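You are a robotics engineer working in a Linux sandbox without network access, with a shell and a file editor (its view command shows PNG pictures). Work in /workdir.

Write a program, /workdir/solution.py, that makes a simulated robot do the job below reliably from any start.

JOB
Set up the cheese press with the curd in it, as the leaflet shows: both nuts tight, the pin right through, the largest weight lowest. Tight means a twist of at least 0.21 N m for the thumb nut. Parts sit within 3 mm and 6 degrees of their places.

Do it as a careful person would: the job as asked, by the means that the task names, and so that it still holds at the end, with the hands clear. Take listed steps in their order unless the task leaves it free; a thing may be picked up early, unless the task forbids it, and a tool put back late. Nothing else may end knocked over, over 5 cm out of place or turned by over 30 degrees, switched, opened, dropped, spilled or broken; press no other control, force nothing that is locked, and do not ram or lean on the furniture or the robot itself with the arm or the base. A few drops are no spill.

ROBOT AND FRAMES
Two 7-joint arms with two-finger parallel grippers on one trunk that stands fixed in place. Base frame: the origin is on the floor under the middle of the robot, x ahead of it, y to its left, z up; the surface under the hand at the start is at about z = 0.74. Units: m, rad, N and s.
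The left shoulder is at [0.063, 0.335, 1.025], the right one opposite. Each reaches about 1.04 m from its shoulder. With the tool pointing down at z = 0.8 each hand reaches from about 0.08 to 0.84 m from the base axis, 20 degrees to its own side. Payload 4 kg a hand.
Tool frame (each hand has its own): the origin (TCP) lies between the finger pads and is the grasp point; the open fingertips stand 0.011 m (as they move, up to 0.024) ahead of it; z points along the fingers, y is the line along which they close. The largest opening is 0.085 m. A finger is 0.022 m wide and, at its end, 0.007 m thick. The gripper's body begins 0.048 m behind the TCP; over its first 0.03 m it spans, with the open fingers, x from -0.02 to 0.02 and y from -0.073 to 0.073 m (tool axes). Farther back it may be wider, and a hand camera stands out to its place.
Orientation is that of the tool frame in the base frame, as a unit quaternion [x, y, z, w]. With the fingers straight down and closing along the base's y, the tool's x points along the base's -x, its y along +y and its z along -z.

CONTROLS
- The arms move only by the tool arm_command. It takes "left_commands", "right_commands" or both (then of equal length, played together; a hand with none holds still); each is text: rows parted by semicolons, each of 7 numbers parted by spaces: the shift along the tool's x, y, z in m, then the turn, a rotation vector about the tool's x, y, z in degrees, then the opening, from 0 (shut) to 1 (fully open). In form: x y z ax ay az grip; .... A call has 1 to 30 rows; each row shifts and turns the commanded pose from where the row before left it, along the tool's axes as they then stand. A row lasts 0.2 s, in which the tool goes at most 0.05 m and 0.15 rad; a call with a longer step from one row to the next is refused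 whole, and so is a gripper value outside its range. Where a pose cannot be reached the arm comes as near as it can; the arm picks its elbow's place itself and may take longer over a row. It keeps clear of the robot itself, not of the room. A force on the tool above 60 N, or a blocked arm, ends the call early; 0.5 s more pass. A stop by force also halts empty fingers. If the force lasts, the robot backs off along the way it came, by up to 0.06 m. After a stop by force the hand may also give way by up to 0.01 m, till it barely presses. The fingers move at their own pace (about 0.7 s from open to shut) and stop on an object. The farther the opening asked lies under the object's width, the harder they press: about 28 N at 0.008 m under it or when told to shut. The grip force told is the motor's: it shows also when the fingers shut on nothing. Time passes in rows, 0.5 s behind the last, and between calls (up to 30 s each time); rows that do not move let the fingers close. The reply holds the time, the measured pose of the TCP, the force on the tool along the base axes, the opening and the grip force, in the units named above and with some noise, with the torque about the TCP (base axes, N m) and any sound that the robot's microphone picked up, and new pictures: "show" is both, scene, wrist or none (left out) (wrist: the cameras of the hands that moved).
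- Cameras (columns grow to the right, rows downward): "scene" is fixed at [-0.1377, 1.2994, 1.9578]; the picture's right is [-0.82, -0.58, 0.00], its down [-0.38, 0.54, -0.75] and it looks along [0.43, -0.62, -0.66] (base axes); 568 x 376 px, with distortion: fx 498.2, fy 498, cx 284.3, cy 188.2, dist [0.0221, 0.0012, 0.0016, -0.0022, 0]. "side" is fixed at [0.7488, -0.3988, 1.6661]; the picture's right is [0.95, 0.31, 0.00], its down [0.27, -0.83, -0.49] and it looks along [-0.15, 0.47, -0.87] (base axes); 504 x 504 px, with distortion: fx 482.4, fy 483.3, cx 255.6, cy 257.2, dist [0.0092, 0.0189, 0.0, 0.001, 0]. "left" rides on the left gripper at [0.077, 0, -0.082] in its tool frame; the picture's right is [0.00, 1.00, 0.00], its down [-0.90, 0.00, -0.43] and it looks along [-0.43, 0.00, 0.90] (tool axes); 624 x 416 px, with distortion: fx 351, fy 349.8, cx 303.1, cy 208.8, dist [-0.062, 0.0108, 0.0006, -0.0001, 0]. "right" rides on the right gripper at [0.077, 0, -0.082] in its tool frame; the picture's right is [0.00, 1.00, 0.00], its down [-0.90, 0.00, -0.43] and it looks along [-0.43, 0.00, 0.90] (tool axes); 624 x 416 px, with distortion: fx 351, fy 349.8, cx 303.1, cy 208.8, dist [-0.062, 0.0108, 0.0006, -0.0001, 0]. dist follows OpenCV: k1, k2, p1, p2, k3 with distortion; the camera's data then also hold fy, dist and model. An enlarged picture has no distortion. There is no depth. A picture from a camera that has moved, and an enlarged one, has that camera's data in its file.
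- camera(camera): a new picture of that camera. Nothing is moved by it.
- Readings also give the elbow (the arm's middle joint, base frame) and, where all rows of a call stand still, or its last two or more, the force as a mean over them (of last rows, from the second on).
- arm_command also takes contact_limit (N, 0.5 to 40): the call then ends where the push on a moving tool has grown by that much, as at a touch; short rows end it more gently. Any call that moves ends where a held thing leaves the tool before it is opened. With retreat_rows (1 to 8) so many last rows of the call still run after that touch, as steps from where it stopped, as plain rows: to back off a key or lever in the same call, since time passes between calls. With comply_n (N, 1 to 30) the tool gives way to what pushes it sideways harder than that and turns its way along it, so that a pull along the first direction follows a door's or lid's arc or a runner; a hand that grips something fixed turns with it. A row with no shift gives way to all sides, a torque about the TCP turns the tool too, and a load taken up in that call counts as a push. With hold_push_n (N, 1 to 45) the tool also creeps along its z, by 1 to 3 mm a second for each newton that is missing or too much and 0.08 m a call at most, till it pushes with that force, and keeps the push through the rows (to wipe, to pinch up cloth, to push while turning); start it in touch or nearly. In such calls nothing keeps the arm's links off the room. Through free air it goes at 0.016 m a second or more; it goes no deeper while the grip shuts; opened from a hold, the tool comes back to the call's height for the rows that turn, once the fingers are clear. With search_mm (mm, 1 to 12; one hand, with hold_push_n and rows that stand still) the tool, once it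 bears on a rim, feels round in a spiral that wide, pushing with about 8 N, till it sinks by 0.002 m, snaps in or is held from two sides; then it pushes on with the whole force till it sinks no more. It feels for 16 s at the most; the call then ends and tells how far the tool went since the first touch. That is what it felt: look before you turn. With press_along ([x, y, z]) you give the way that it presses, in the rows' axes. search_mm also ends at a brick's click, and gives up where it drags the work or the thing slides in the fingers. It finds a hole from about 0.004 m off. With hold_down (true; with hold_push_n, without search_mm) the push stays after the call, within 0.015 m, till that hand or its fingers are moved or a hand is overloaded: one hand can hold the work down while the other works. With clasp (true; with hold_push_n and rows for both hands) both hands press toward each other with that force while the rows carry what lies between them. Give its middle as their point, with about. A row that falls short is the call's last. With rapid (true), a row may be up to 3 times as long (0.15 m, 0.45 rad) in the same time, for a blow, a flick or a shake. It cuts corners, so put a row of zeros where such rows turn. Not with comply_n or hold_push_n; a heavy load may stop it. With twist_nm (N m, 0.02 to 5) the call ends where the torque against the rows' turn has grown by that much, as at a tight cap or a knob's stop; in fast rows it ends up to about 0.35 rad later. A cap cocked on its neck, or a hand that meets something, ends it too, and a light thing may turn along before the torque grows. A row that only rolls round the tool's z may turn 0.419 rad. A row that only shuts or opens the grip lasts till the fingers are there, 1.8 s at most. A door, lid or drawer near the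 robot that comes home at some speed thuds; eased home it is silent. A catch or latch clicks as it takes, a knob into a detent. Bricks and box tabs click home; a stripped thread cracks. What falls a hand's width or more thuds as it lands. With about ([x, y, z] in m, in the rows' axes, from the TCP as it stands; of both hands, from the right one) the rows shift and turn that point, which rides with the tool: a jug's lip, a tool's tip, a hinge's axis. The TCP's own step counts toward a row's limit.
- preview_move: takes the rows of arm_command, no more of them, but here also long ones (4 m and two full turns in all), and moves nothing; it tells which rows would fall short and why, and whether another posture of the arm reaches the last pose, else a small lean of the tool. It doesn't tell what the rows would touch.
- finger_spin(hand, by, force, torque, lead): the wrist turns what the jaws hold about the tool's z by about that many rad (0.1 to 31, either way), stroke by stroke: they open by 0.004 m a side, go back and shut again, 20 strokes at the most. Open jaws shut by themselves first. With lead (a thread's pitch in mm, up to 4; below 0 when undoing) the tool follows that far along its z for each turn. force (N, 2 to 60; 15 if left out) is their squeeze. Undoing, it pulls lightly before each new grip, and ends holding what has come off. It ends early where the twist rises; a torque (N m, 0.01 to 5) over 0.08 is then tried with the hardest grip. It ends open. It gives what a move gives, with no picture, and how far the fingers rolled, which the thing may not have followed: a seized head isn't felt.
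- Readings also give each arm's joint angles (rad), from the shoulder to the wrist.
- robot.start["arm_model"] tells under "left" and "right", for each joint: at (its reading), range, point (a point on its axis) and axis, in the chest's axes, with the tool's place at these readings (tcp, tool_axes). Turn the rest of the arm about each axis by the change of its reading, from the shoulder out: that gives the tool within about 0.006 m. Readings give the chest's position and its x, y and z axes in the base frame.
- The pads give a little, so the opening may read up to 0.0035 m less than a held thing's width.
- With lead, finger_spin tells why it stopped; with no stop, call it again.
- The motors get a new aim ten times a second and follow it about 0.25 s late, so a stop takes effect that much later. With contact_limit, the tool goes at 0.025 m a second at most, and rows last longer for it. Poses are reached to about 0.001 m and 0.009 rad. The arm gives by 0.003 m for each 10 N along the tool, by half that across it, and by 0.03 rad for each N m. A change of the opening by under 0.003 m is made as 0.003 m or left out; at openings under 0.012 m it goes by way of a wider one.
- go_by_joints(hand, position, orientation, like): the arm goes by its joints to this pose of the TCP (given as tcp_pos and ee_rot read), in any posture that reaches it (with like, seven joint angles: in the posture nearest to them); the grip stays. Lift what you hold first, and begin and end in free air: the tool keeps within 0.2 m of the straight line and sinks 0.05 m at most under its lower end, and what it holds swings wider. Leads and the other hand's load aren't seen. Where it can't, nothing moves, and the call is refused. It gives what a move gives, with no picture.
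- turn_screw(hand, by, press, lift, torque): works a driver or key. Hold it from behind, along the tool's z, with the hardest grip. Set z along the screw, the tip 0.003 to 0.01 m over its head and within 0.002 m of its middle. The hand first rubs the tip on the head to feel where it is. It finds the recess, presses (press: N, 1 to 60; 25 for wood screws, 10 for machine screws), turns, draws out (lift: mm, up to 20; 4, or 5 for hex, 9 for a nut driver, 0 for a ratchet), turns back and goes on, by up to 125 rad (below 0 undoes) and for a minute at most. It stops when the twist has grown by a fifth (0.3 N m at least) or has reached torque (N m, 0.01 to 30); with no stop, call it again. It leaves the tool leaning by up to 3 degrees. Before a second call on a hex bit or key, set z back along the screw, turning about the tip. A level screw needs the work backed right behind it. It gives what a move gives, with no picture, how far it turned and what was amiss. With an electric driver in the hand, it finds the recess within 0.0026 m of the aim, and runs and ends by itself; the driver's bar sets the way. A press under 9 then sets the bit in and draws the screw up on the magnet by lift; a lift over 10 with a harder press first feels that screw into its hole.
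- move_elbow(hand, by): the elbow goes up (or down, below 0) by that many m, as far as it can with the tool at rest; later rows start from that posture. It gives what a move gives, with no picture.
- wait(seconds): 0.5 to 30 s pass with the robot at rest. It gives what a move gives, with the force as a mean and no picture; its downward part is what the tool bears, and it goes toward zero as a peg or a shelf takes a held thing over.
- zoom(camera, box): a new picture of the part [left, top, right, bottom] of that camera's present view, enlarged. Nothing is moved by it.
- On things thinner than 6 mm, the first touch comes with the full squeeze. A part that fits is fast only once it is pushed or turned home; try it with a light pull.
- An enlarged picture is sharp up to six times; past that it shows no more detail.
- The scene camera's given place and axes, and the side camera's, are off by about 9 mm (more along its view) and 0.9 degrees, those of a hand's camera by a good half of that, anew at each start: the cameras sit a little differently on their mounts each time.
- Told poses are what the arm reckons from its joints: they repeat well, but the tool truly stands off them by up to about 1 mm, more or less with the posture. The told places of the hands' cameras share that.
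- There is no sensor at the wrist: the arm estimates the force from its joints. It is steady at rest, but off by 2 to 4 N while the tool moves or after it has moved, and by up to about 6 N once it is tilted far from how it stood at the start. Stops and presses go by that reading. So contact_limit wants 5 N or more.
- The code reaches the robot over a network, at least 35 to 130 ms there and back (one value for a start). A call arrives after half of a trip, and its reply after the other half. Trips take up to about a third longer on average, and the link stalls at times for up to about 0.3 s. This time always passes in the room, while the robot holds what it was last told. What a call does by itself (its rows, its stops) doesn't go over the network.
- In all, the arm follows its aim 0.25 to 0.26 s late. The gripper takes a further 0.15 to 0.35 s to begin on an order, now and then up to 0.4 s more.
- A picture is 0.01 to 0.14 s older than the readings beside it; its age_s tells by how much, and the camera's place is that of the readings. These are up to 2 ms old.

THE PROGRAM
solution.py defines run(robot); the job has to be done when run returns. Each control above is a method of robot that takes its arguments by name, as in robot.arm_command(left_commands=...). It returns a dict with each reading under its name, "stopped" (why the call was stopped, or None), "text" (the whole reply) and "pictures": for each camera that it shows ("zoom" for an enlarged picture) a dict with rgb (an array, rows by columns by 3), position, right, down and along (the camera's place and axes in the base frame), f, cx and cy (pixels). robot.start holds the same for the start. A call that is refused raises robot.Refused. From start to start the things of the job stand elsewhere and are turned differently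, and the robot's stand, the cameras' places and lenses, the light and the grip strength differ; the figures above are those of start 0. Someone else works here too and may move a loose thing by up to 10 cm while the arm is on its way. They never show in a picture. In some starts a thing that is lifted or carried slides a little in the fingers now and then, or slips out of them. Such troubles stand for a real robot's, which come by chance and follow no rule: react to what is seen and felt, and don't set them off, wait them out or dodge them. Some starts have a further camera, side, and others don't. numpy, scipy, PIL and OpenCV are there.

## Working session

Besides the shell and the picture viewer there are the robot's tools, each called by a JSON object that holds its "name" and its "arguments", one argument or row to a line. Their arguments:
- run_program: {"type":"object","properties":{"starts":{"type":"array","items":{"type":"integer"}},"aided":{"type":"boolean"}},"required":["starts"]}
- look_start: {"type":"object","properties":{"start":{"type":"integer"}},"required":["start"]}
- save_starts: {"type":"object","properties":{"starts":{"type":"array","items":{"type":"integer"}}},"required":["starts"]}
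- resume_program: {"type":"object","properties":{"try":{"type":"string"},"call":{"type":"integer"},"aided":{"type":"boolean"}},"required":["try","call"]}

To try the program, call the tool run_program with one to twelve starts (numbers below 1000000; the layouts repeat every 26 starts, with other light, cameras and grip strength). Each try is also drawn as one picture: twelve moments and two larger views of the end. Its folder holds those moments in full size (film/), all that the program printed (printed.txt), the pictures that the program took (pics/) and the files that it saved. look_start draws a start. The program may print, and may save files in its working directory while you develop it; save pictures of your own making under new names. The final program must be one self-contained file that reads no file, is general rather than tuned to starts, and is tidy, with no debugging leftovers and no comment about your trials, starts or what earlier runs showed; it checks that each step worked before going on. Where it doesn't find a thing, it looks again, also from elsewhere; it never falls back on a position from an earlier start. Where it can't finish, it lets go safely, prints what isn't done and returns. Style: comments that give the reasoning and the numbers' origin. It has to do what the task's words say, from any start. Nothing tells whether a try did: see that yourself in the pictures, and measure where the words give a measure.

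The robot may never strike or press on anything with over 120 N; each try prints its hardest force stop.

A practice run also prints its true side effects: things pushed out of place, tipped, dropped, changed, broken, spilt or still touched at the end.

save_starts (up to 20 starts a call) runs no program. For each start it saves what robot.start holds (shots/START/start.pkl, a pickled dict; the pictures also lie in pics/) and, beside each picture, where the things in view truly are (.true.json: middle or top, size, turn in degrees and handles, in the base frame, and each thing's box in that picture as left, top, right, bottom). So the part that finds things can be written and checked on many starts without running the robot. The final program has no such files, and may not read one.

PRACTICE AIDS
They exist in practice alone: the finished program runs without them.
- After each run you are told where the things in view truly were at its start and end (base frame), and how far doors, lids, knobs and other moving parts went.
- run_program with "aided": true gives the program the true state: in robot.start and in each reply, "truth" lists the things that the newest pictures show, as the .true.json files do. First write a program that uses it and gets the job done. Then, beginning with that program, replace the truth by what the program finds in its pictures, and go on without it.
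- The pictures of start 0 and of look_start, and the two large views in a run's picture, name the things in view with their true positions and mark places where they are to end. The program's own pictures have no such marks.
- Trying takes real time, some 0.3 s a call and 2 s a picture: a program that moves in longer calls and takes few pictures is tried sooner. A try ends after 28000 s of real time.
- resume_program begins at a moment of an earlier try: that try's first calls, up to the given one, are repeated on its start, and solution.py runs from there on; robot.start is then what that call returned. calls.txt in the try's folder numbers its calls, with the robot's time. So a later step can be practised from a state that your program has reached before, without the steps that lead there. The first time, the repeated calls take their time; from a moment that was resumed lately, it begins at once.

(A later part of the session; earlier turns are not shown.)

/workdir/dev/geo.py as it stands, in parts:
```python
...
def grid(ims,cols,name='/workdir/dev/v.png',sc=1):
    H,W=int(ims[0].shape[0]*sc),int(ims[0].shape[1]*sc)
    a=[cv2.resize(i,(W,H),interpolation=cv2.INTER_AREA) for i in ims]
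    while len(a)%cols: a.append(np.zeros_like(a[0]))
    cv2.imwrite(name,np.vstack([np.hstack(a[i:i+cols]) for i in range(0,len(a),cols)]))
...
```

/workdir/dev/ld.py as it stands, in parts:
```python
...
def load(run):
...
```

```bash
cd /workdir; ls; ls src dev runs; cat src/00_head.py src/10_geometry.py
```

```text
dev
pics
runs
shots
solution.py
src
start0
dev:
ba.py
ba009.pkl
geo.py
jf.py
jf2.py
jf3.py
jf4.py
jfL.pkl
kin.py
ld.py
lib0.py
log.py
m0.png
m12.png
m18.png
m24.png
m6.png
models0.py
mont.py
mz.py
roll.pkl
src.py
t1.py
t2.py
tr.py
v.png

runs:
003_start2
004_start0
005_start0
006_start0
007_start15
008_start15
009_start15
010_start15
010_start19
010_start2

src:
00_head.py
10_geometry.py
30_vision.py
"""Set up the cheese press as its leaflet shows."""

import collections
import functools
import itertools
import math

import cv2
import numpy as np
from scipy.spatial import cKDTree
from scipy.spatial.transform import Rotation

PIXEL_CENTRE = 0.5

# ---------------------------------------------------------------- frames

MM = 0.001
DEG = math.pi / 180
X, Y, Z = np.eye(3)


def unit(v):
    v = np.asarray(v, float)
    return v / np.linalg.norm(v, axis=-1, keepdims=True)


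def frame(origin=(0, 0, 0), turn=None):
    """4 x 4 pose from an origin and a rotation matrix."""
    pose = np.eye(4)
    pose[:3, 3] = origin
    if turn is not None:
        pose[:3, :3] = turn
    return pose


def spin(vector):
    """Rotation matrix of a rotation vector."""
    return cv2.Rodrigues(np.asarray(vector, float))[0]


def turn_of(matrix):
    """Rotation vector of a rotation matrix."""
    return Rotation.from_matrix(matrix[:3, :3]).as_rotvec()


def level(origin, yaw=0.0):
    """Pose of an upright thing."""
    return frame(origin, spin(Z * yaw))


def yaw_of(pose):
    return math.atan2(pose[1, 0], pose[0, 0])


def tilt_of(pose):
    return math.acos(min(1.0, max(-1.0, pose[2, 2])))


def wrap(angle, period=2 * math.pi):
    return (angle + period / 2) % period - period / 2


def inverse(pose):
    return frame(-pose[:3, :3].T @ pose[:3, 3], pose[:3, :3].T)


def apply(pose, points):
    return np.asarray(points) @ pose[:3, :3].T + pose[:3, 3]


def shifted(pose, by):
    return frame(pose[:3, 3] + by, pose[:3, :3])


def turned(pose, vector, pivot):
    turn = spin(vector)
    return frame(pivot + turn @ (pose[:3, 3] - pivot), turn @ pose[:3, :3])


def gap(a, b):
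    """Distance between the origins of two poses."""
    return float(np.linalg.norm(a[:3, 3] - b[:3, 3]))


# ---------------------------------------------------------------- shapes

class Shape:
    """A part as boxes and rods, for hiding and clearance, and as the edges that show in a picture.

    It is built in millimetres and answers in metres.
    """

    def __init__(self, step=1.5):
        self.step = step
        self.boxes, self.rods, self.sides = [], [], []
        self.points, self.tangents = np.zeros((0, 3)), np.zeros((0, 3))

    def _add(self, points, tangents):
        self.points = np.vstack([self.points, points * MM])
        self.tangents = np.vstack([self.tangents, np.broadcast_to(tangents, points.shape)])
        return self

    def _shares(self, length, least):
        count = max(least, round(length / self.step + 0.013))
        return (np.arange(count)[:, None] + 0.5) / count

    def line(self, *corners):
        corners = np.array(corners, float)
        for a, b in zip(corners, corners[1:]):
            self._add(a + self._shares(np.linalg.norm(b - a), 2) * (b - a), unit(b - a))
        return self

    def ring(self, centre, radius, axis=2):
        u, v = np.eye(3)[(axis + 1) % 3], np.eye(3)[(axis + 2) % 3]
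        angle = 2 * math.pi * self._shares(2 * math.pi * radius, 24)
        cos, sin = np.cos(angle), np.sin(angle)
        return self._add(np.array(centre, float) + radius * (cos * u + sin * v), cos * v - sin * u)

    def box(self, xs, ys, zs, edges=True):
        spans = np.sort(np.array([xs, ys, zs], float))
        self.boxes.append((spans.mean(1) * MM, np.diff(spans)[:, 0] / 2 * MM))
        if edges:
            for axis in range(3):
                for u, v in itertools.product(spans[(axis + 1) % 3], spans[(axis + 2) % 3]):
                    self.line(*(np.roll([end, u, v], axis) for end in spans[axis]))
        return self

    def rod(self, span, radius, at=(0, 0), axis=2, bore=0.0, bevel=(0, 0), edges=True):
        """A cylinder or tube along an axis. A bevel of None leaves that end's rim out of the edges."""
        def on_axis(along):
            return np.roll([along, at[0], at[1]], axis).astype(float)

        self.rods.append((on_axis(np.mean(span)) * MM, axis, (span[1] - span[0]) / 2 * MM, radius * MM, bore * MM))
        if edges:
            low, high = span[0] + (bevel[0] or 0), span[1] - (bevel[1] or 0)
            for end, shoulder, cut in zip(span, (low, high), bevel):
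                if cut is not None:
                    self.ring(on_axis(shoulder), radius, axis)
                if cut:
                    self.ring(on_axis(end), radius - cut, axis)
            spine = on_axis(low) + self._shares(high - low, 2) * (on_axis(high) - on_axis(low))
            self.sides.append((spine * MM, np.eye(3)[axis], radius * MM))
        return self

    def edges(self, eye):
        """Points and tangents of all edges, with the rods' outlines as seen from eye (own frame)."""
        points, tangents = [self.points], [self.tangents]
        for spine, axis, radius in self.sides:
            out = eye - spine[0]
            out -= axis * (out @ axis)
            far = max(np.linalg.norm(out), radius * 1.001)
            cos = radius / far
            for sign in (-1, 1):
                offset = radius * (cos * out + sign * math.sqrt(1 - cos * cos) * np.cross(axis, out)) / far
                points.append(spine + offset)
                tangents.append(np.broadcast_to(axis, spine.shape))
        return np.vstack(points), np.vstack(tangents)

    def hides(self, eye, points, shrink):
        """Which of the points lie behind the solids, shrunk so that their own surface stays visible."""
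        rays = points - eye
        rays = np.where(np.abs(rays) < 1e-9, 1e-9, rays)
        hidden = np.zeros(len(points), bool)
        for centre, half in self.boxes:
            half = np.maximum(half - shrink, 1e-5)
            a, b = (centre - half - eye) / rays, (centre + half - eye) / rays
            hidden |= np.maximum(np.minimum(a, b).max(1), 0) < np.minimum(np.maximum(a, b).min(1), 1)
        for centre, axis, half, radius, bore in self.rods:
            start, across = eye - centre, [k for k in range(3) if k != axis]
            half = max(half - shrink, 1e-5)
            a, b = (-half - start[axis]) / rays[:, axis], (half - start[axis]) / rays[:, axis]
            speed = (rays[:, across] ** 2).sum(1)
            middle = -(rays[:, across] @ start[across]) / speed
            miss = start[across] @ start[across] - middle ** 2 * speed
            chord = np.sqrt(np.maximum((radius - shrink) ** 2 - miss, 0) / speed)
            enter = np.maximum(np.maximum(np.minimum(a, b), middle - chord), 0)
            leave = np.minimum(np.minimum(np.maximum(a, b), middle + chord), 1)
            hit = enter < leave
            if bore:
                chord = np.sqrt(np.maximum((bore + shrink) ** 2 - miss, 0) / speed)
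                hit &= (enter < middle - chord) | (leave > middle + chord)
            hidden |= hit
        return hidden

    def distance(self, points):
        """Signed distance of points (own frame) from the solids."""
        def outside(excess):
            return np.linalg.norm(np.maximum(excess, 0), axis=1) + np.minimum(excess.max(1), 0)

        best = np.full(len(points), np.inf)
        for centre, half in self.boxes:
            best = np.minimum(best, outside(np.abs(points - centre) - half))
        for centre, axis, half, radius, bore in self.rods:
            local = points - centre
            out = np.linalg.norm(np.delete(local, axis, 1), axis=1)
            radial = np.maximum(out - radius, bore - out) if bore else out - radius
            best = np.minimum(best, outside(np.c_[radial, np.abs(local[:, axis]) - half]))
        return best
```

```bash
cd /workdir; cat src/30_vision.py; cat dev/models0.py; cat dev/lib0.py dev/log.py dev/ld.py dev/geo.py dev/src.py dev/tr.py
```

```text
# ---------------------------------------------------------------- pictures

class View:
    """One picture, freed of distortion, with the pose of its camera and the edges found in it."""

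    BINS = 8  # directions into which edges are sorted for a search

    def __init__(self, picture, pose):
        self.pose, self.back, self.eye = pose, inverse(pose), pose[:3, 3]
        self.f = float(picture["f"])
        self.centre = np.array([picture["cx"], picture["cy"]], float) - PIXEL_CENTRE
        rgb = np.ascontiguousarray(picture["rgb"])
        if picture.get("dist") is not None:
            def matrix(fy):
                return np.array([[self.f, 0, self.centre[0]], [0, fy, self.centre[1]], [0, 0, 1]])

            rgb = cv2.undistort(rgb, matrix(picture.get("fy", self.f)), np.array(picture["dist"], float),
                                None, matrix(self.f))
        self.rgb = rgb
        self.size = np.array(rgb.shape[1::-1])
        self.screens = []  # (shape, pose) of things that hide a part of the picture

    def project(self, points):
        local = apply(self.back, points)
        return self.centre + self.f * local[..., :2] / np.maximum(local[..., 2:], 1e-3)

    def inside(self, pixels, border=3):
        return ((pixels >= border) & (pixels <= self.size - 1 - border)).all(-1)

    def shows(self, points, others=()):
        """Which points are in the picture and not behind the hand or one of the other things."""
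        seen = self.inside(self.project(points))
        for shape, pose in [*self.screens, *others]:
            back = inverse(pose)
            seen &= ~shape.hides(apply(back, self.eye), apply(back, points), -0.3 * MM)
        return seen

    def edgels(self):
        """Places (to a fraction of a pixel) and normal angles of the colour edges."""
        smooth = cv2.GaussianBlur(self.rgb.astype(np.float32), (0, 0), 0.9)
        gx, gy = (cv2.Scharr(smooth, -1, *order, scale=1 / 32) for order in ((1, 0), (0, 1)))
        xx, yy, xy = (gx * gx).sum(2), (gy * gy).sum(2), (gx * gy).sum(2)
        strength = np.sqrt((xx + yy + np.hypot(xx - yy, 2 * xy)) / 2)
        angle = np.arctan2(2 * xy, xx - yy) / 2
        nx, ny = np.cos(angle), np.sin(angle)
        u, v = np.meshgrid(*(np.arange(n, dtype=np.float32) for n in self.size))
        ahead, behind = (cv2.remap(strength, u + k * nx, v + k * ny, cv2.INTER_LINEAR) for k in (1, -1))
        # The median strength is that of grain and noise; a real edge stands well above it.
        ridge = (strength > max(2.5, 3.5 * np.median(strength))) & (strength >= ahead) & (strength > behind)
        a, b, s = ahead[ridge], behind[ridge], strength[ridge]
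        offset = (a - b) / (2 * (2 * s - a - b))
        return np.c_[u[ridge] + offset * nx[ridge], v[ridge] + offset * ny[ridge]], angle[ridge]

    @staticmethod
    def key(pixels, angles):
        """Search key in which 10 degrees between two edges count like 1.4 pixels."""
        return np.c_[pixels, 4 * np.cos(2 * angles), 4 * np.sin(2 * angles)]

    def tree(self):
        return cKDTree(self.key(*self.edgels))

    def distances(self):
        """For each direction, every pixel's distance from the nearest edge that runs that way."""
        places, angles = self.edgels
        cells = np.clip(np.rint(places).astype(int), 0, self.size - 1)
        maps = []
        for k in range(self.BINS):
            empty = np.ones(self.rgb.shape[:2], np.uint8)
            chosen = cells[np.abs(wrap(angles - k * math.pi / self.BINS, math.pi)) < math.pi / self.BINS]
            empty[chosen[:, 1], chosen[:, 0]] = 0
            maps.append(np.pad(cv2.distanceTransform(empty, cv2.DIST_L2, 5)[1:-1, 1:-1], 1, constant_values=99))
        return np.array(maps)


def outline(view, shape, pose, others=()):
    """The shape's visible edge points, their pixels and the angles of their normals in the picture."""
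    eye = apply(inverse(pose), view.eye)
    points, tangents = shape.edges(eye)
    keep = ~shape.hides(eye, points, 0.35 * MM)
    points, tangents = apply(pose, points[keep]), tangents[keep] @ pose[:3, :3].T
    keep = view.shows(points, others)
    points, tangents = points[keep], tangents[keep]
    pixels = view.project(points)
    along = view.project(points + 1e-4 * tangents) - pixels
    return points, pixels, np.arctan2(along[:, 0], -along[:, 1])


class Freedom:
    """The ways in which a pose may differ from a guess: shifts along and turns about given axes."""

    def __init__(self, shifts, turns=(), pivot=(0, 0, 0)):
        """shifts and turns are vectors as long as the largest difference expected; pivot is in the part."""
        self.shifts = np.array([*shifts, *(0 * X for _ in turns)], float)
        self.turns = np.array([*(0 * X for _ in shifts), *turns], float)
        self.pivot = np.array(pivot, float)

    def moved(self, pose, amounts):
        return shifted(turned(pose, amounts @ self.turns, apply(pose, self.pivot)), amounts @ self.shifts)

    def flow(self, view, pose, points):
        """How each point's pixel moves with each freedom: points x 2 x freedoms."""
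        arms = points - apply(pose, self.pivot)
        steps = self.shifts + np.cross(self.turns, arms[:, None])
        return (view.project(points[:, None] + 1e-3 * steps) - view.project(points)[:, None]).transpose(0, 2, 1) * 1e3


def search(sights, pose, freedom, others=(), keep=3):
    """Try a grid over the whole freedom and return the few poses that lie best on the pictures' edges."""
    data = []
    for view, shape in sights:
        points, pixels, angles = outline(view, shape, pose, others)
        pick = np.unique(np.linspace(0, len(points) - 1, min(len(points), 260 // len(sights))).astype(int))
        if len(pick):
            bins = np.rint(angles[pick] * View.BINS / math.pi).astype(int) % View.BINS
            data.append((view, pixels[pick], bins, freedom.flow(view, pose, points[pick])))
    if not data:
        return []
    reach = np.sqrt(np.mean(np.concatenate([(flow ** 2).sum(1) for *_, flow in data]), 0))

    def scores(amounts, tolerance):
        total = np.zeros(len(amounts))
        for view, pixels, bins, flow in data:
            u, v = (np.clip(np.rint(pixels[:, k] + amounts @ flow[:, k].T), 0, view.size[k] - 1).astype(np.int32)
                    for k in (0, 1))
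            total += np.maximum(1 - view.distances[bins, v, u] / tolerance, 0).sum(1)
        return total

    def grid(axes):
        return np.stack(np.meshgrid(*axes, indexing="ij"), -1).reshape(-1, len(axes))

    step = 1.5
    while np.prod(2 * np.ceil(reach / step) + 1) > 12000:
        step *= 1.15
    amounts = grid([np.linspace(-1, 1, 2 * int(math.ceil(r / step)) + 1) for r in reach])
    score = scores(amounts, 1.5 + step)
    found = []
    for _ in range(4 * keep):
        best, size = amounts[np.argmax(score)], step
        score[(np.abs((amounts - best) * reach) < 1.6 * step).all(1)] = -1
        while size > 0.8:
            size /= 1.6
            near = best + grid([[0, -1, 1]] * len(reach)) * size / np.maximum(reach, size)
            best = near[np.argmax(scores(near, 1.5 + size))]
        found.append(best)
    found = np.array(found)
    return [freedom.moved(pose, best) for best in found[np.argsort(-scores(found, 2.0))[:keep]]]


def matches(view, pixels, angles):
    """Offsets along the normals to the nearest edges that run the same way, and the distances to them."""
    far, index = view.tree.query(view.key(pixels, angles))
    normals = np.c_[np.cos(angles), np.sin(angles)]
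    return ((view.edgels[0][index] - pixels) * normals).sum(1), far, normals


Fit = collections.namedtuple("Fit", "pose support seen")


def refine(sights, pose, freedom, others=(), tolerances=(4, 3, 2, 1.5, 1.2, 1.2)):
    """Pull the outline onto the nearest edges. The support is the share of it that then lies on one."""
    total = np.zeros(len(freedom.shifts))
    support, seen = 0.0, 0
    for tolerance in tolerances:
        # A weak pull toward the guess keeps in place what the pictures leave open.
        normal, right = np.eye(len(total)) * 0.5, -0.5 * total
        support, seen = 0.0, 0
        for view, shape in sights:
            points, pixels, angles = outline(view, shape, pose, others)
            if not len(points) or not len(view.edgels[0]):
                continue
            offsets, far, normals = matches(view, pixels, angles)
            near = far < tolerance + 2
            weights = near / (1 + (2 * offsets / tolerance) ** 2) ** 2
            slopes = np.einsum("nk,nkf->nf", normals, freedom.flow(view, pose, points))
            normal += slopes.T @ (slopes * weights[:, None])
            right += slopes.T @ (offsets * weights)
            slack = max(1.0, 0.25 * MM * view.f / np.linalg.norm(points[0] - view.eye))
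            support += np.sum((far < slack + 2) * np.clip(1.5 - np.abs(offsets) / slack, 0, 1))
            seen += len(points)
        amounts = np.linalg.solve(normal, right)
        total += amounts
        pose = freedom.moved(pose, amounts)
    return Fit(pose, support / max(seen, 1), seen)


def locate(sights, pose, freedom, others=(), keep=3):
    """The pose within the freedom that the pictures support best; sights are pairs of view and shape."""
    fits = [refine(sights, start, freedom, others) for start in search(sights, pose, freedom, others, keep)]
    return max(fits, key=lambda fit: fit.support * math.sqrt(fit.seen), default=Fit(pose, 0.0, 0))
def m_dish(p): return Shape(1).rod((0,p['h']),p['R'],bore=p['r'],bevel=(0,0)).ring((0,0,p['h']),p['r']).rod((p['fl'],p['bh']),p['br'],bevel=(0,p['bb'])).rod((0,p['fl']),p['r'],edges=False)
def m_mould(p): return Shape(1).rod((0,p['h']),p['R'],bore=p['r']).ring((0,0,p['h']),p['r']).ring((0,0,0),p['r'])
def m_curd(p): return Shape(1).rod((5,p['h']),p['R'],bevel=(None,p['b']))
def m_foll(p): return Shape(1).rod((0,p['d']),p['R'],bevel=(None,0)).rod((p['d'],p['h']),p['r'],bevel=(0,p['b']))
def m_weight(p): return Shape(1).rod((0,p['h']),p['R'],bore=p['r'],bevel=(p['b'],p['b'])).ring((0,0,p['h']),p['r']+p['c']).ring((0,0,p['h']-p['c']),p['r'])
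def m_plunger(p): return Shape(1).rod((0,p['s']),p['r'],bevel=(None,None)).rod((p['s'],p['h']),p['R'],bevel=(0,p['b']))
def m_base(p):
    s=Shape(2).box((p['x0'],p['x1']),(-p['w'],p['w']),(0,p['h'])).ring((0,0,p['h']),p['R'])
    for k in (-1,1):
        s.rod((p['h'],p['ph']),p['pr'],at=(k*p['px'],0)).rod((p['ph'],p['sh']),p['sr'],at=(k*p['px'],0),bevel=(None,p['sb']))
    return s
def m_rail(p):
    x0,x1,xf,xb,w,h,H,sl,fl=[p[k] for k in 'x0 x1 xf xb w h H sl fl'.split()]
    s=Shape(1.5).box((x0,x1),(-w,w),(0,h),edges=False).box((x0,xf),(-w,w),(0,fl),edges=False).box((x0,xb),(-w,w),(0,H),edges=False)
    for k in (-1,1):
        y=k*w; i=k*sl
        s.box((x0,xf),(i,y),(0,H),edges=False)
        s.line((x0,y,0),(x1,y,0),(x1,y,h),(xf,y,h),(xf,y,H),(x0,y,H),(x0,y,0))
        s.line((xf,y,H),(xf,i,H),(xb,i,H),(xb,0,H)).line((xf,i,H),(xf,i,fl),(xf,0,fl))
        s.ring((k*p['px'],0,h),p['hr']).ring((p['ex'],y,p['ez']),p['er'],1)
    for x,z in ((x0,0),(x0,H),(x1,0),(x1,h),(xf,h)): s.line((x,-w,z),(x,w,z))
    return s.ring((0,0,h),p['cr'])
def m_arm(p):
    x0,x1,x2,L,w,h,d,R=[p[k] for k in 'x0 x1 x2 L w h d R'.split()]
    s=Shape(1.5).box((x0,x1),(-w,w),(0,h),edges=False)
    for a in range(6): s.box((x1,x1+(x2-x1)*(a+.5)/6),(-w,w),(0,h+(d-h)*(a+.5)/6),edges=False)
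    s.box((x1,L),(-w,w),(0,d),edges=False)
    for y in (-w,w):
        s.line((L-R+1,y,0),(x0,y,0),(x0,y,h),(x1,y,h),(x2,y,d),(L-R+1,y,d)).ring((0,y,p['ez']),p['er'],1)
    for z in (0,h): s.line((x0,-w,z),(x0,w,z))
    return s.rod((0,d),R,at=(L,0)).rod((d,p['ph']),p['pr'],at=(L,0),bevel=(None,p['pb']))
def m_pin(p):
    s=Shape(0.8).rod((0,p['L']-3),p['r'],axis=1,at=(p['z'],0),bevel=(None,None))
    R=p['R']/math.cos(math.pi/8); c=[(R*math.cos(a),R*math.sin(a)) for a in (np.arange(9)+.5)*math.pi/4]
    s.rod((-p['hl'],0),p['R'],axis=1,at=(p['z'],0),edges=False)
    for y in (-p['hl'],0): s.line(*[(a,y,p['z']+b) for a,b in c])
    for a,b in c[:8]: s.line((a,-p['hl'],p['z']+b),(a,0,p['z']+b))
    return s.ring((0,p['L'],p['z']),p['tr'],1).line((p['r'],p['L']-p['tl'],p['z']),(p['tr'],p['L'],p['z'])).line((-p['r'],p['L']-p['tl'],p['z']),(-p['tr'],p['L'],p['z']))
def m_nut(p):
    s=Shape(0.8).rod((p['z0'],p['h']),p['R']*0.98,bore=p['r'],edges=False)
    def poly(R,z): s.line(*[(R*math.cos(a),R*math.sin(a),z) for a in np.arange(13)*math.pi/6])
    poly(p['R'],p['z0']); poly(p['R'],p['h']-p['b']); poly(p['R']-p['b'],p['h']); poly(p['r'],p['h']-p['c']); poly(p['r']+p['c'],p['h'])
    return s
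P0={'dish':(m_dish,dict(h=18,R=47,r=45,fl=2,bh=6,br=29,bb=1.5)),'mould':(m_mould,dict(h=58,R=33.5,r=30.5)),'curd':(m_curd,dict(h=47,R=28,b=2)),
'foll':(m_foll,dict(d=11,R=29,h=28,r=12,b=1)),
'w0':(m_weight,dict(h=12,R=25.7,r=4.5,b=1,c=1.5)),'w1':(m_weight,dict(h=12,R=21.5,r=4.5,b=1,c=1.5)),'w2':(m_weight,dict(h=12,R=17.5,r=4.5,b=1,c=1.5)),
'plunger':(m_plunger,dict(s=48,r=6,h=62,R=12,b=1)),
'base':(m_base,dict(x0=-130,x1=190,w=60,h=20,R=48.5,ph=115,pr=9,px=65,sh=145,sr=4,sb=0.5)),
'rail':(m_rail,dict(x0=-137,x1=82,xf=-107,xb=-129,w=16,h=12,H=65,sl=7,fl=40,px=65,hr=5.5,cr=7.5,ex=-118,ez=54,er=4.5)),
'arm':(m_arm,dict(x0=-10,x1=11,x2=240,L=269,w=6,h=21,d=12,R=18,ez=10.5,er=4.5,ph=58,pr=4,pb=1.5)),
'pin':(m_pin,dict(L=42,r=3,z=7.5,R=7.5,hl=18,tr=1.5,tl=4)),
'nut':(m_nut,dict(z0=3,h=14,R=14,r=4.3,b=0.7,c=0.6))}
import numpy as np, pickle, cv2, math
from scipy.spatial.transform import Rotation as Rot
DOWN=Rot.from_quat([0,1,0,0])
def pose(yaw=0,pitch=0,roll=0):
    return Rot.from_euler('z',yaw,degrees=True)*Rot.from_euler('y',pitch,degrees=True)*Rot.from_euler('x',roll,degrees=True)*DOWN
CAM=np.array([0.077,0,-0.082]); ALONG=np.array([-0.43,0,0.90]); ALONG/=np.linalg.norm(ALONG)
def look_pose(target,R,d):
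    # tcp so that camera axis passes target at distance d
    cam=np.array(target)-R.apply(ALONG)*d
    return cam-R.apply(CAM)
def proj(p,X):
    v=np.array(X)-p['position']; z=v@p['along']
    return p['cx']+p['f']*(v@p['right'])/z, p['cy']+p['f']*(v@p['down'])/z
def look(robot,hand,target,R,d,half,up=0.0):
    pos=look_pose(target,R,d)+R.apply([-up,0,0])
    try:
        r=robot.go_by_joints(hand=hand,position=[float(x) for x in pos],orientation=[float(x) for x in R.as_quat()])
    except robot.Refused as e:
        print('refused',e); return
    r=robot.camera(camera=hand); p=r['pictures'][hand]
    u,v=proj(p,target); w=half/d*351
    robot.zoom(camera=hand,box=[int(max(0,u-1.5*w)),int(max(0,v-w)),int(min(624,u+1.5*w)),int(min(416,v+w))])

class Log:
    """Development only: records every call and reply."""
    def __init__(self, robot):
        self._r = robot; self.start = robot.start; self.Refused = robot.Refused; self.log = []; self.n = 0
    def __getattr__(self, name):
        f = getattr(self._r, name)
        def call(**kw):
            try:
                r = f(**kw)
            except self._r.Refused as e:
                self.log.append((name, kw, {'refused': str(e)})); raise
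            d = dict(r)
            if d.get('pictures'):
                d['pictures'] = {c: {k: (v if k != 'rgb' else cv2.imencode('.jpg', v, [cv2.IMWRITE_JPEG_QUALITY, 97, cv2.IMWRITE_JPEG_SAMPLING_FACTOR, cv2.IMWRITE_JPEG_SAMPLING_FACTOR_444])[1]) for k, v in p.items()} for c, p in d['pictures'].items()}
            self.log.append((name, kw, d))
            return r
        return call
    def save(self):
        import pickle
        pickle.dump({'start': self.start, 'log': self.log}, open('log.pkl', 'wb'))
import pickle, numpy as np, cv2
from scipy.spatial.transform import Rotation as Rot
def load(run):
    import glob
    d=pickle.load(open(glob.glob(f'/workdir/runs/{run}*/log.pkl')[0],'rb'))
    pics=[]; last=d['start']
    for i,(name,kw,r) in enumerate(d['log']):
        if 'left_tcp_pos' in r: last=r
        for c,p in (r.get('pictures') or {}).items():
            p=dict(p); p['rgb']=cv2.imdecode(p['rgb'],1); p['hand']=kw.get('camera',c); p['kind']=c; p['call']=i+1; p['read']=last; p['kw']=kw
            pics.append(p)
    return d,pics
import sys; sys.path.insert(0,'/workdir/dev')
from ld import *
exec(open('/workdir/dev/src.py').read())
from tr import truth
np.set_printoptions(precision=2,suppress=True,linewidth=200)
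NOM=frame([0.0768,0,-0.0809],spin(-25.535*DEG*Y)@np.array([[0,-1,0],[1,0,0],[0,0,1.]]))
def told(p):
    R=np.c_[p['right'],p['down'],p['along']]; u,_,vt=np.linalg.svd(R); R=u@vt@NOM[:3,:3].T
    return frame(p['read'][p['hand']+'_tcp_pos'],R)
def mount(q): return NOM@frame(np.array(q[:3])*MM,spin(np.array(q[3:])*DEG))
def mkview(p,q):
    if 'view' not in p: p['view']=View(p,np.eye(4)); p['tool']=told(p)
    v=p['view']; v.pose=p['tool']@mount(q); v.back=inverse(v.pose); v.eye=v.pose[:3,3]
    return v
def draw(v,items,sc=1):
    im=cv2.resize(v.rgb[:,:,::-1],None,fx=sc,fy=sc,interpolation=cv2.INTER_CUBIC)
    for sh,pose,*o in items:
        _,px,an=outline(v,sh,pose,*o)
        if not len(px): continue
        off,far,_=matches(v,px,an)
        for (x,y),f,o in zip(px,far,off):
            cv2.circle(im,(int(((x+.5)*sc-.5)*16),int(((y+.5)*sc-.5)*16)),14,(0,255,0) if f<3 and abs(o)<1 else (255,0,255),-1,cv2.LINE_AA,4)
    return im
def grid(ims,cols,name='/workdir/dev/v.png',sc=1):
    H,W=int(ims[0].shape[0]*sc),int(ims[0].shape[1]*sc)
    a=[cv2.resize(i,(W,H),interpolation=cv2.INTER_AREA) for i in ims]
    while len(a)%cols: a.append(np.zeros_like(a[0]))
    cv2.imwrite(name,np.vstack([np.hstack(a[i:i+cols]) for i in range(0,len(a),cols)]))
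def triang(vs,pxs):
    A=np.zeros((3,3));b=np.zeros(3)
    for v,px in zip(vs,pxs):
        d=unit(v.pose[:3,:3]@np.r_[(px-v.centre)/v.f,1]); M=np.eye(3)-np.outer(d,d); A+=M;b+=M@v.eye
    return np.linalg.solve(A,b)
def onplane(v,px,o,n):
    d=v.pose[:3,:3]@np.r_[(np.array(px)-v.centre)/v.f,1]; return v.eye+d*((o-v.eye)@n)/(d@n)
import glob
for _f in sorted(glob.glob('/workdir/src/*.py')):
    exec(compile(open(_f).read(), _f, 'exec'))
import json,glob
def truth(i):
    d={}
    for f in glob.glob(f'/workdir/shots/{i}/pics/*.true.json'):
        for t in json.load(open(f))['things']:
            d[(t['name'],tuple(t['centre']))]=t
    return list(d.values())
if __name__=='__main__':
    names=sorted({t['name'] for i in range(26) for t in truth(i)})
    for n in names:
        print(n, {tuple(t['size']) for i in range(26) for t in truth(i) if t['name']==n})
        s=''
        for i in range(26):
            for t in truth(i):
                if t['name']==n: s+=f" {i}:({t['centre'][0]:.2f},{t['centre'][1]:.2f},{t['centre'][2]:.3f},{t['yaw']:.0f}"+(f",t{t['tilt']}" if t['tilt'] else '')+')'
        print(s)
```

```bash
cd /workdir; cat dev/kin.py; cat dev/jf3.py; ls shots/0/pics; python -c "
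import pickle
d=pickle.load(open('shots/0/start.pkl','rb'))
print(d.keys()); print(d['arm_model']); print({k:{a:(b if a!='rgb' else b.shape) for a,b in v.items()} for k,v in d['pictures'].items()})
"
```

```text
import numpy as np, pickle
from scipy.spatial.transform import Rotation as Rot
s=pickle.load(open('/workdir/shots/0/start.pkl','rb'))
for h in ('left','right'):
    m=s['arm_model'][h]; P=np.array(m['point']); A=np.array(m['axis'])
    print(h,np.linalg.norm(P[3]-P[1]),np.linalg.norm(P[5]-P[3]),np.linalg.norm(np.array(m['tcp'])-P[5]))
import sys; sys.path.insert(0,'/workdir/dev')
from tr import truth
for i in range(26):
    b=[t for t in truth(i) if t['name']=='cheese press base'][0]
    c=np.array(b['centre'][:2]); a=np.radians(b['yaw']); e=np.array([np.cos(a),np.sin(a)])
    o=''
    for nm,u in (('fork',-0.15),('p1',-0.09),('mid',-0.03),('p2',0.03),('peg',0.125)):
        p=c+u*e
        o+=f" {nm} L{np.linalg.norm(p-[0.06,0.33]):.3f} R{np.linalg.norm(p-[0.06,-0.33]):.3f}"
    print(i,o)
exec(open('/workdir/dev/geo.py').read())
from scipy.optimize import least_squares
d,pics=load('009'); Q=pickle.load(open('/workdir/dev/ba009.pkl','rb'))
def tipz(w): return math.sqrt(57.15**2-(37.6-(85-w)/2)**2)-43.03
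def pads(p,w):
    s=Shape(0.5); t=p['t']+tipz(w)*p['k']
    for k in (-1,1):
        y=k*(w/2+p['y0'])
        s.box((-11,11),(y,y+k*7),(t-37,t-3),edges=False)
        for dy in (p['a'],p['b']): s.line((p['x'],y+k*dy,t-36),(p['x'],y+k*dy,t-5))
        s.line((p['x'],y+k*1.5,t-p['L']),(p['x'],y+k*7,t-p['L']))
        s.line((9.5,y+k*1.5,t-p['c']),(9.5,y+k*7,t-p['c']))
        if w>20:
            s.line((-p['x2'],y+k*p['e'],t-35),(-p['x2'],y+k*p['e'],t-5)).line((-7,y+k*p['g'],t),(7,y+k*p['g'],t))
    return s
p=dict(t=11,k=1,y0=0,a=1,b=7.5,x=11,L=37.5,c=1,x2=11,e=0,g=0)
V=[]
for P in pics[:8]:
    V.append((View(P,mount(Q[P['hand']])),P['read'][P['hand']+'_gripper_width']*1000,P['hand']))
print([v[1] for v in V])
fixed=['y0','x2']
for tol in (12,8,8,5,4,3,3,2,2,1.5,1.5,1):
    keys=[k for k in p if k not in fixed]; JJ=[];R=[];W=[]
    for v,w,h in V[:4]:
        sh=pads(p,w); keep=~sh.hides(v.eye,sh.points,.6*MM)&v.shows(sh.points); P=sh.points[keep]; px=v.project(P); al=v.project(P+1e-4*sh.tangents[keep])-px
        off,far,nr=matches(v,px,np.arctan2(al[:,0],-al[:,1]))
        JJ.append(np.array([((v.project(pads({**p,k:p[k]+1e-4},w).points[keep])-px)*nr).sum(1)*1e4 for k in keys]).T); R.append(off); W.append((far<tol+2)/(1+(2*off/tol)**2)**2)
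    J,R,W=np.vstack(JJ),np.concatenate(R),np.concatenate(W)
    x=np.linalg.solve(J.T@(J*W[:,None])+30*np.eye(len(keys)),J.T@(R*W))
    for k,dx in zip(keys,x): p[k]+=dx
print({k:round(v,3) for k,v in p.items()},np.median(abs(R)))
ims=[draw(v,[(pads(p,w),np.eye(4))]) for v,w,h in V[:4]]
for h in ('left','right'):
  for sel in ((0,1,2,3),(0,1),(2,),(0,1,2)):
    S=[(v,pads(p,w)) for v,w,hh in V if hh==h]; S=[S[i] for i in sel]
    fr=Freedom([X*.002,Y*.002,Z*.002],[X*.02,Y*.02,Z*.02])
    f=refine(S,np.eye(4),fr,tolerances=(8,6,4,3,2,2,1.5,1.5,1,1))
    M=inverse(NOM)@inverse(f.pose)@mount(Q[h]); print(h,sel,round(f.support,2),M[:3,3]*1000,turn_of(M)/DEG,Q[h])
    if h=='right' and len(sel)==4: ims+=[draw(v,[(s,f.pose)]) for v,s in S]
grid(ims,4,sc=0.75)
000_left.json
000_left.png
000_left.true.json
000_right.json
000_right.png
000_right.true.json
000_scene.json
000_scene.png
000_scene.true.json
000_side.json
000_side.png
000_side.true.json
dict_keys(['stopped', 'text', 'time', 'left_tcp_pos', 'left_ee_rot', 'left_ft_force', 'left_wrist_torque', 'left_gripper_width', 'left_grasp_force', 'left_joint angles', 'left_elbow', 'right_tcp_pos', 'right_ee_rot', 'right_ft_force', 'right_wrist_torque', 'right_gripper_width', 'right_grasp_force', 'right_joint angles', 'right_elbow', 'chest position', 'chest axes', 'pictures', 'arm_model'])
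{'left': {'at': [0.57037, 0.59341, 1.06151, 1.47061, -0.52028, 1.38038, -2.62602], 'range': [[-3.05433, 3.05433], [-2.19911, 2.19911], [-3.05433, 3.05433], [0.03491, 2.53073], [-3.05433, 3.05433], [-2.04204, 2.04204], [-3.05433, 3.05433]], 'point': [[0.06, 0.33, -0.1284], [0.0629, 0.3345, 0.0], [0.1654, 0.2764, 0.1744], [0.2666, 0.2078, 0.3457], [0.4469, 0.3035, 0.3034], [0.5375, 0.3546, 0.2835], [0.5378, 0.3545, 0.116]], 'axis': [[0.0, 0.0, -1.0], [0.5399, 0.8417, 0.0], [0.4706, -0.3019, 0.8291], [-0.3461, 0.8012, 0.4882], [0.8546, 0.4839, -0.1882], [-0.4927, 0.8702, -0.0001], [0.001, 0.0005, -1.0]], 'slides': [False, False, False, False, False, False, False], 'tcp': [0.5379, 0.3546, -0.026], 'tool_axes': [[-1.0, 0.0003, -0.001], [0.0003, 1.0, 0.0005], [0.001, 0.0005, -1.0]]}, 'right': {'at': [0.17471, 0.61662, -0.52569, 1.22348, 0.2995, 1.37706, 2.46563], 'range': [[-3.05433, 3.05433], [-2.19911, 2.19911], [-3.05433, 3.05433], [0.03491, 2.53073], [-3.05433, 3.05433], [-2.04204, 2.04204], [-3.05433, 3.05433]], 'point': [[0.06, -0.33, -0.1284], [0.0609, -0.3353, 0.0], [0.1818, -0.3204, 0.1716], [0.2981, -0.2943, 0.3451], [0.4541, -0.1613, 0.3068], [0.535, -0.0961, 0.2864], [0.5348, -0.0959, 0.119]], 'axis': [[0.0, 0.0, 1.0], [-0.1738, 0.9848, 0.0], [-0.5694, -0.1005, -0.8159], [-0.5535, 0.7807, 0.2902], [-0.7653, -0.6142, 0.1926], [-0.6258, 0.78, 0.0008], [0.0006, -0.0005, 1.0]], 'slides': [False, False, False, False, False, False, False], 'tcp': [0.5348, -0.0958, -0.0231], 'tool_axes': [[-1.0, -0.0002, 0.0006], [-0.0002, 1.0, 0.0005], [-0.0006, 0.0005, -1.0]]}}
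{'scene': {'position': array([-0.1377,  1.2994,  1.9578]), 'right': array([-0.817 , -0.5767,  0.    ]), 'down': array([-0.3786,  0.5363, -0.7544]), 'along': array([ 0.435 , -0.6163, -0.6565]), 'f': 498.2, 'cx': 284.3, 'cy': 188.2, 'fy': 498.0, 'dist': array([ 0.0221,  0.0012,  0.0016, -0.0022,  0.    ]), 'model': 'radial', 'age_s': 0.099, 'rgb': (376, 568, 3)}, 'right': {'position': array([ 0.4572, -0.0962,  1.083 ]), 'right': array([ 0.    ,  1.    , -0.0016]), 'down': array([9.025e-01, 7.000e-04, 4.307e-01]), 'along': array([ 0.4307, -0.0015, -0.9025]), 'f': 351.0, 'cx': 303.1, 'cy': 208.8, 'fy': 349.8, 'dist': array([-0.062 ,  0.0108,  0.0006, -0.0001,  0.    ]), 'model': 'radial', 'age_s': 0.025, 'rgb': (416, 624, 3)}, 'left': {'position': array([0.4601, 0.3544, 1.0795]), 'right': array([ 4.0e-04,  1.0e+00, -1.8e-03]), 'down': array([9.018e-01, 3.000e-04, 4.322e-01]), 'along': array([ 0.4322, -0.0018, -0.9018]), 'f': 351.0, 'cx': 303.1, 'cy': 208.8, 'fy': 349.8, 'dist': array([-0.062 ,  0.0108,  0.0006, -0.0001,  0.    ]), 'model': 'radial', 'age_s': 0.017, 'rgb': (416, 624, 3)}, 'side': {'position': array([ 0.7488, -0.3988,  1.6661]), 'right': array([0.9497, 0.3132, 0.    ]), 'down': array([ 0.2731, -0.828 , -0.4897]), 'along': array([-0.1534,  0.4651, -0.8719]), 'f': 482.4, 'cx': 255.6, 'cy': 257.2, 'fy': 483.3, 'dist': array([0.0092, 0.0189, 0.    , 0.001 , 0.    ]), 'model': 'radial', 'age_s': 0.034, 'rgb': (504, 504, 3)}}
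```

View /workdir/start0/pics/000_scene.png

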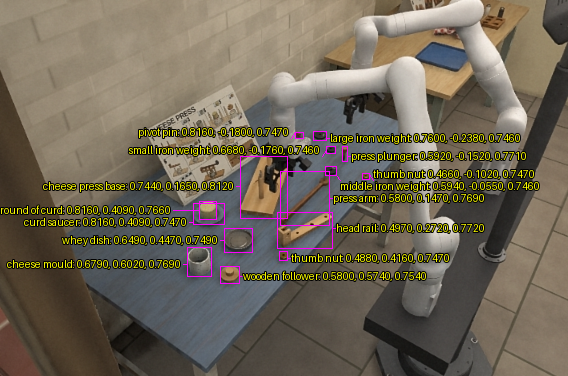

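View /workdir/start0/pics/000_side.png

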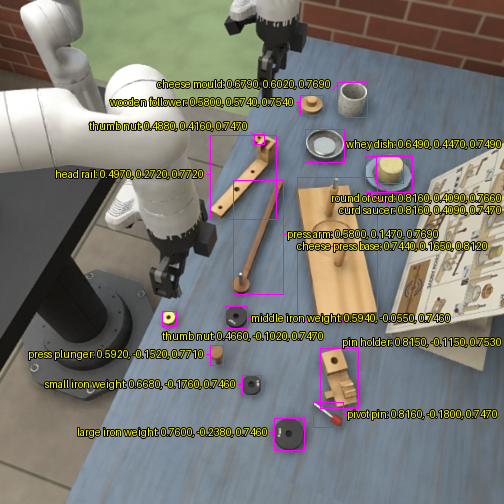

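```bash
cd /workdir; cat > /tmp/a.py <<'E'
exec(open('/workdir/dev/geo.py').read())
d,pics=load('009')
for i in range(116,len(pics)):
    p=pics[i]; r=p['read']; print(i,p['hand'],p['kind'],p['kw'],[ (r[h+'_tcp_pos'],r[h+'_ee_rot'],r[h+'_gripper_width']) for h in ('left','right')])
grid([pics[i]['rgb'][:,:,::-1] for i in range(118,124)],3)
E
python /tmp/a.py
```

```text
116 right zoom {'camera': 'right', 'box': [304, 210, 409, 280]} [([0.3499, 0.5002, 1.0502], [0.002, 1.0, 0.001, 0.003], 0.0851), ([0.4872, -0.246, 0.9358], [1.0, 0.0, -0.001, 0.001], 0.0851)]
117 right zoom {'camera': 'right', 'box': [165, 105, 293, 191]} [([0.3499, 0.5002, 1.0502], [0.002, 1.0, 0.001, 0.003], 0.0851), ([0.4872, -0.246, 0.9358], [1.0, 0.0, -0.001, 0.001], 0.0851)]
118 right right {'camera': 'right'} [([0.4499, 0.1002, 1.1202], [-0.003, 1.0, 0.002, 0.0], 0.0851), ([0.4502, -0.2202, 1.1999], [-0.613, 0.613, 0.352, 0.354], 0.0851)]
119 right right {'camera': 'right'} [([0.4499, 0.1002, 1.1202], [0.001, 1.0, 0.002, 0.0], 0.0297), ([0.4502, -0.2202, 1.2], [-0.613, 0.613, 0.352, 0.354], 0.0851)]
120 right right {'camera': 'right'} [([0.45, 0.1005, 1.1195], [-0.707, 0.708, 0.0, 0.001], 0.0297), ([0.4502, -0.2202, 1.2], [-0.613, 0.613, 0.352, 0.354], 0.0851)]
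121 right right {'camera': 'right'} [([0.45, 0.1005, 1.1196], [-0.707, 0.708, 0.0, 0.001], 0.0), ([0.4502, -0.2202, 1.2], [-0.613, 0.613, 0.352, 0.354], 0.0851)]
122 right right {'camera': 'right'} [([0.45, 0.1005, 1.1196], [-0.707, 0.708, 0.0, 0.001], 0.0596), ([0.4502, -0.2202, 1.2], [-0.613, 0.613, 0.352, 0.354], 0.0851)]
123 right right {'camera': 'right'} [([0.45, 0.1005, 1.1196], [-0.707, 0.708, 0.0, 0.001], 0.0851), ([0.4502, -0.2202, 1.2], [-0.613, 0.613, 0.352, 0.354], 0.0851)]
```

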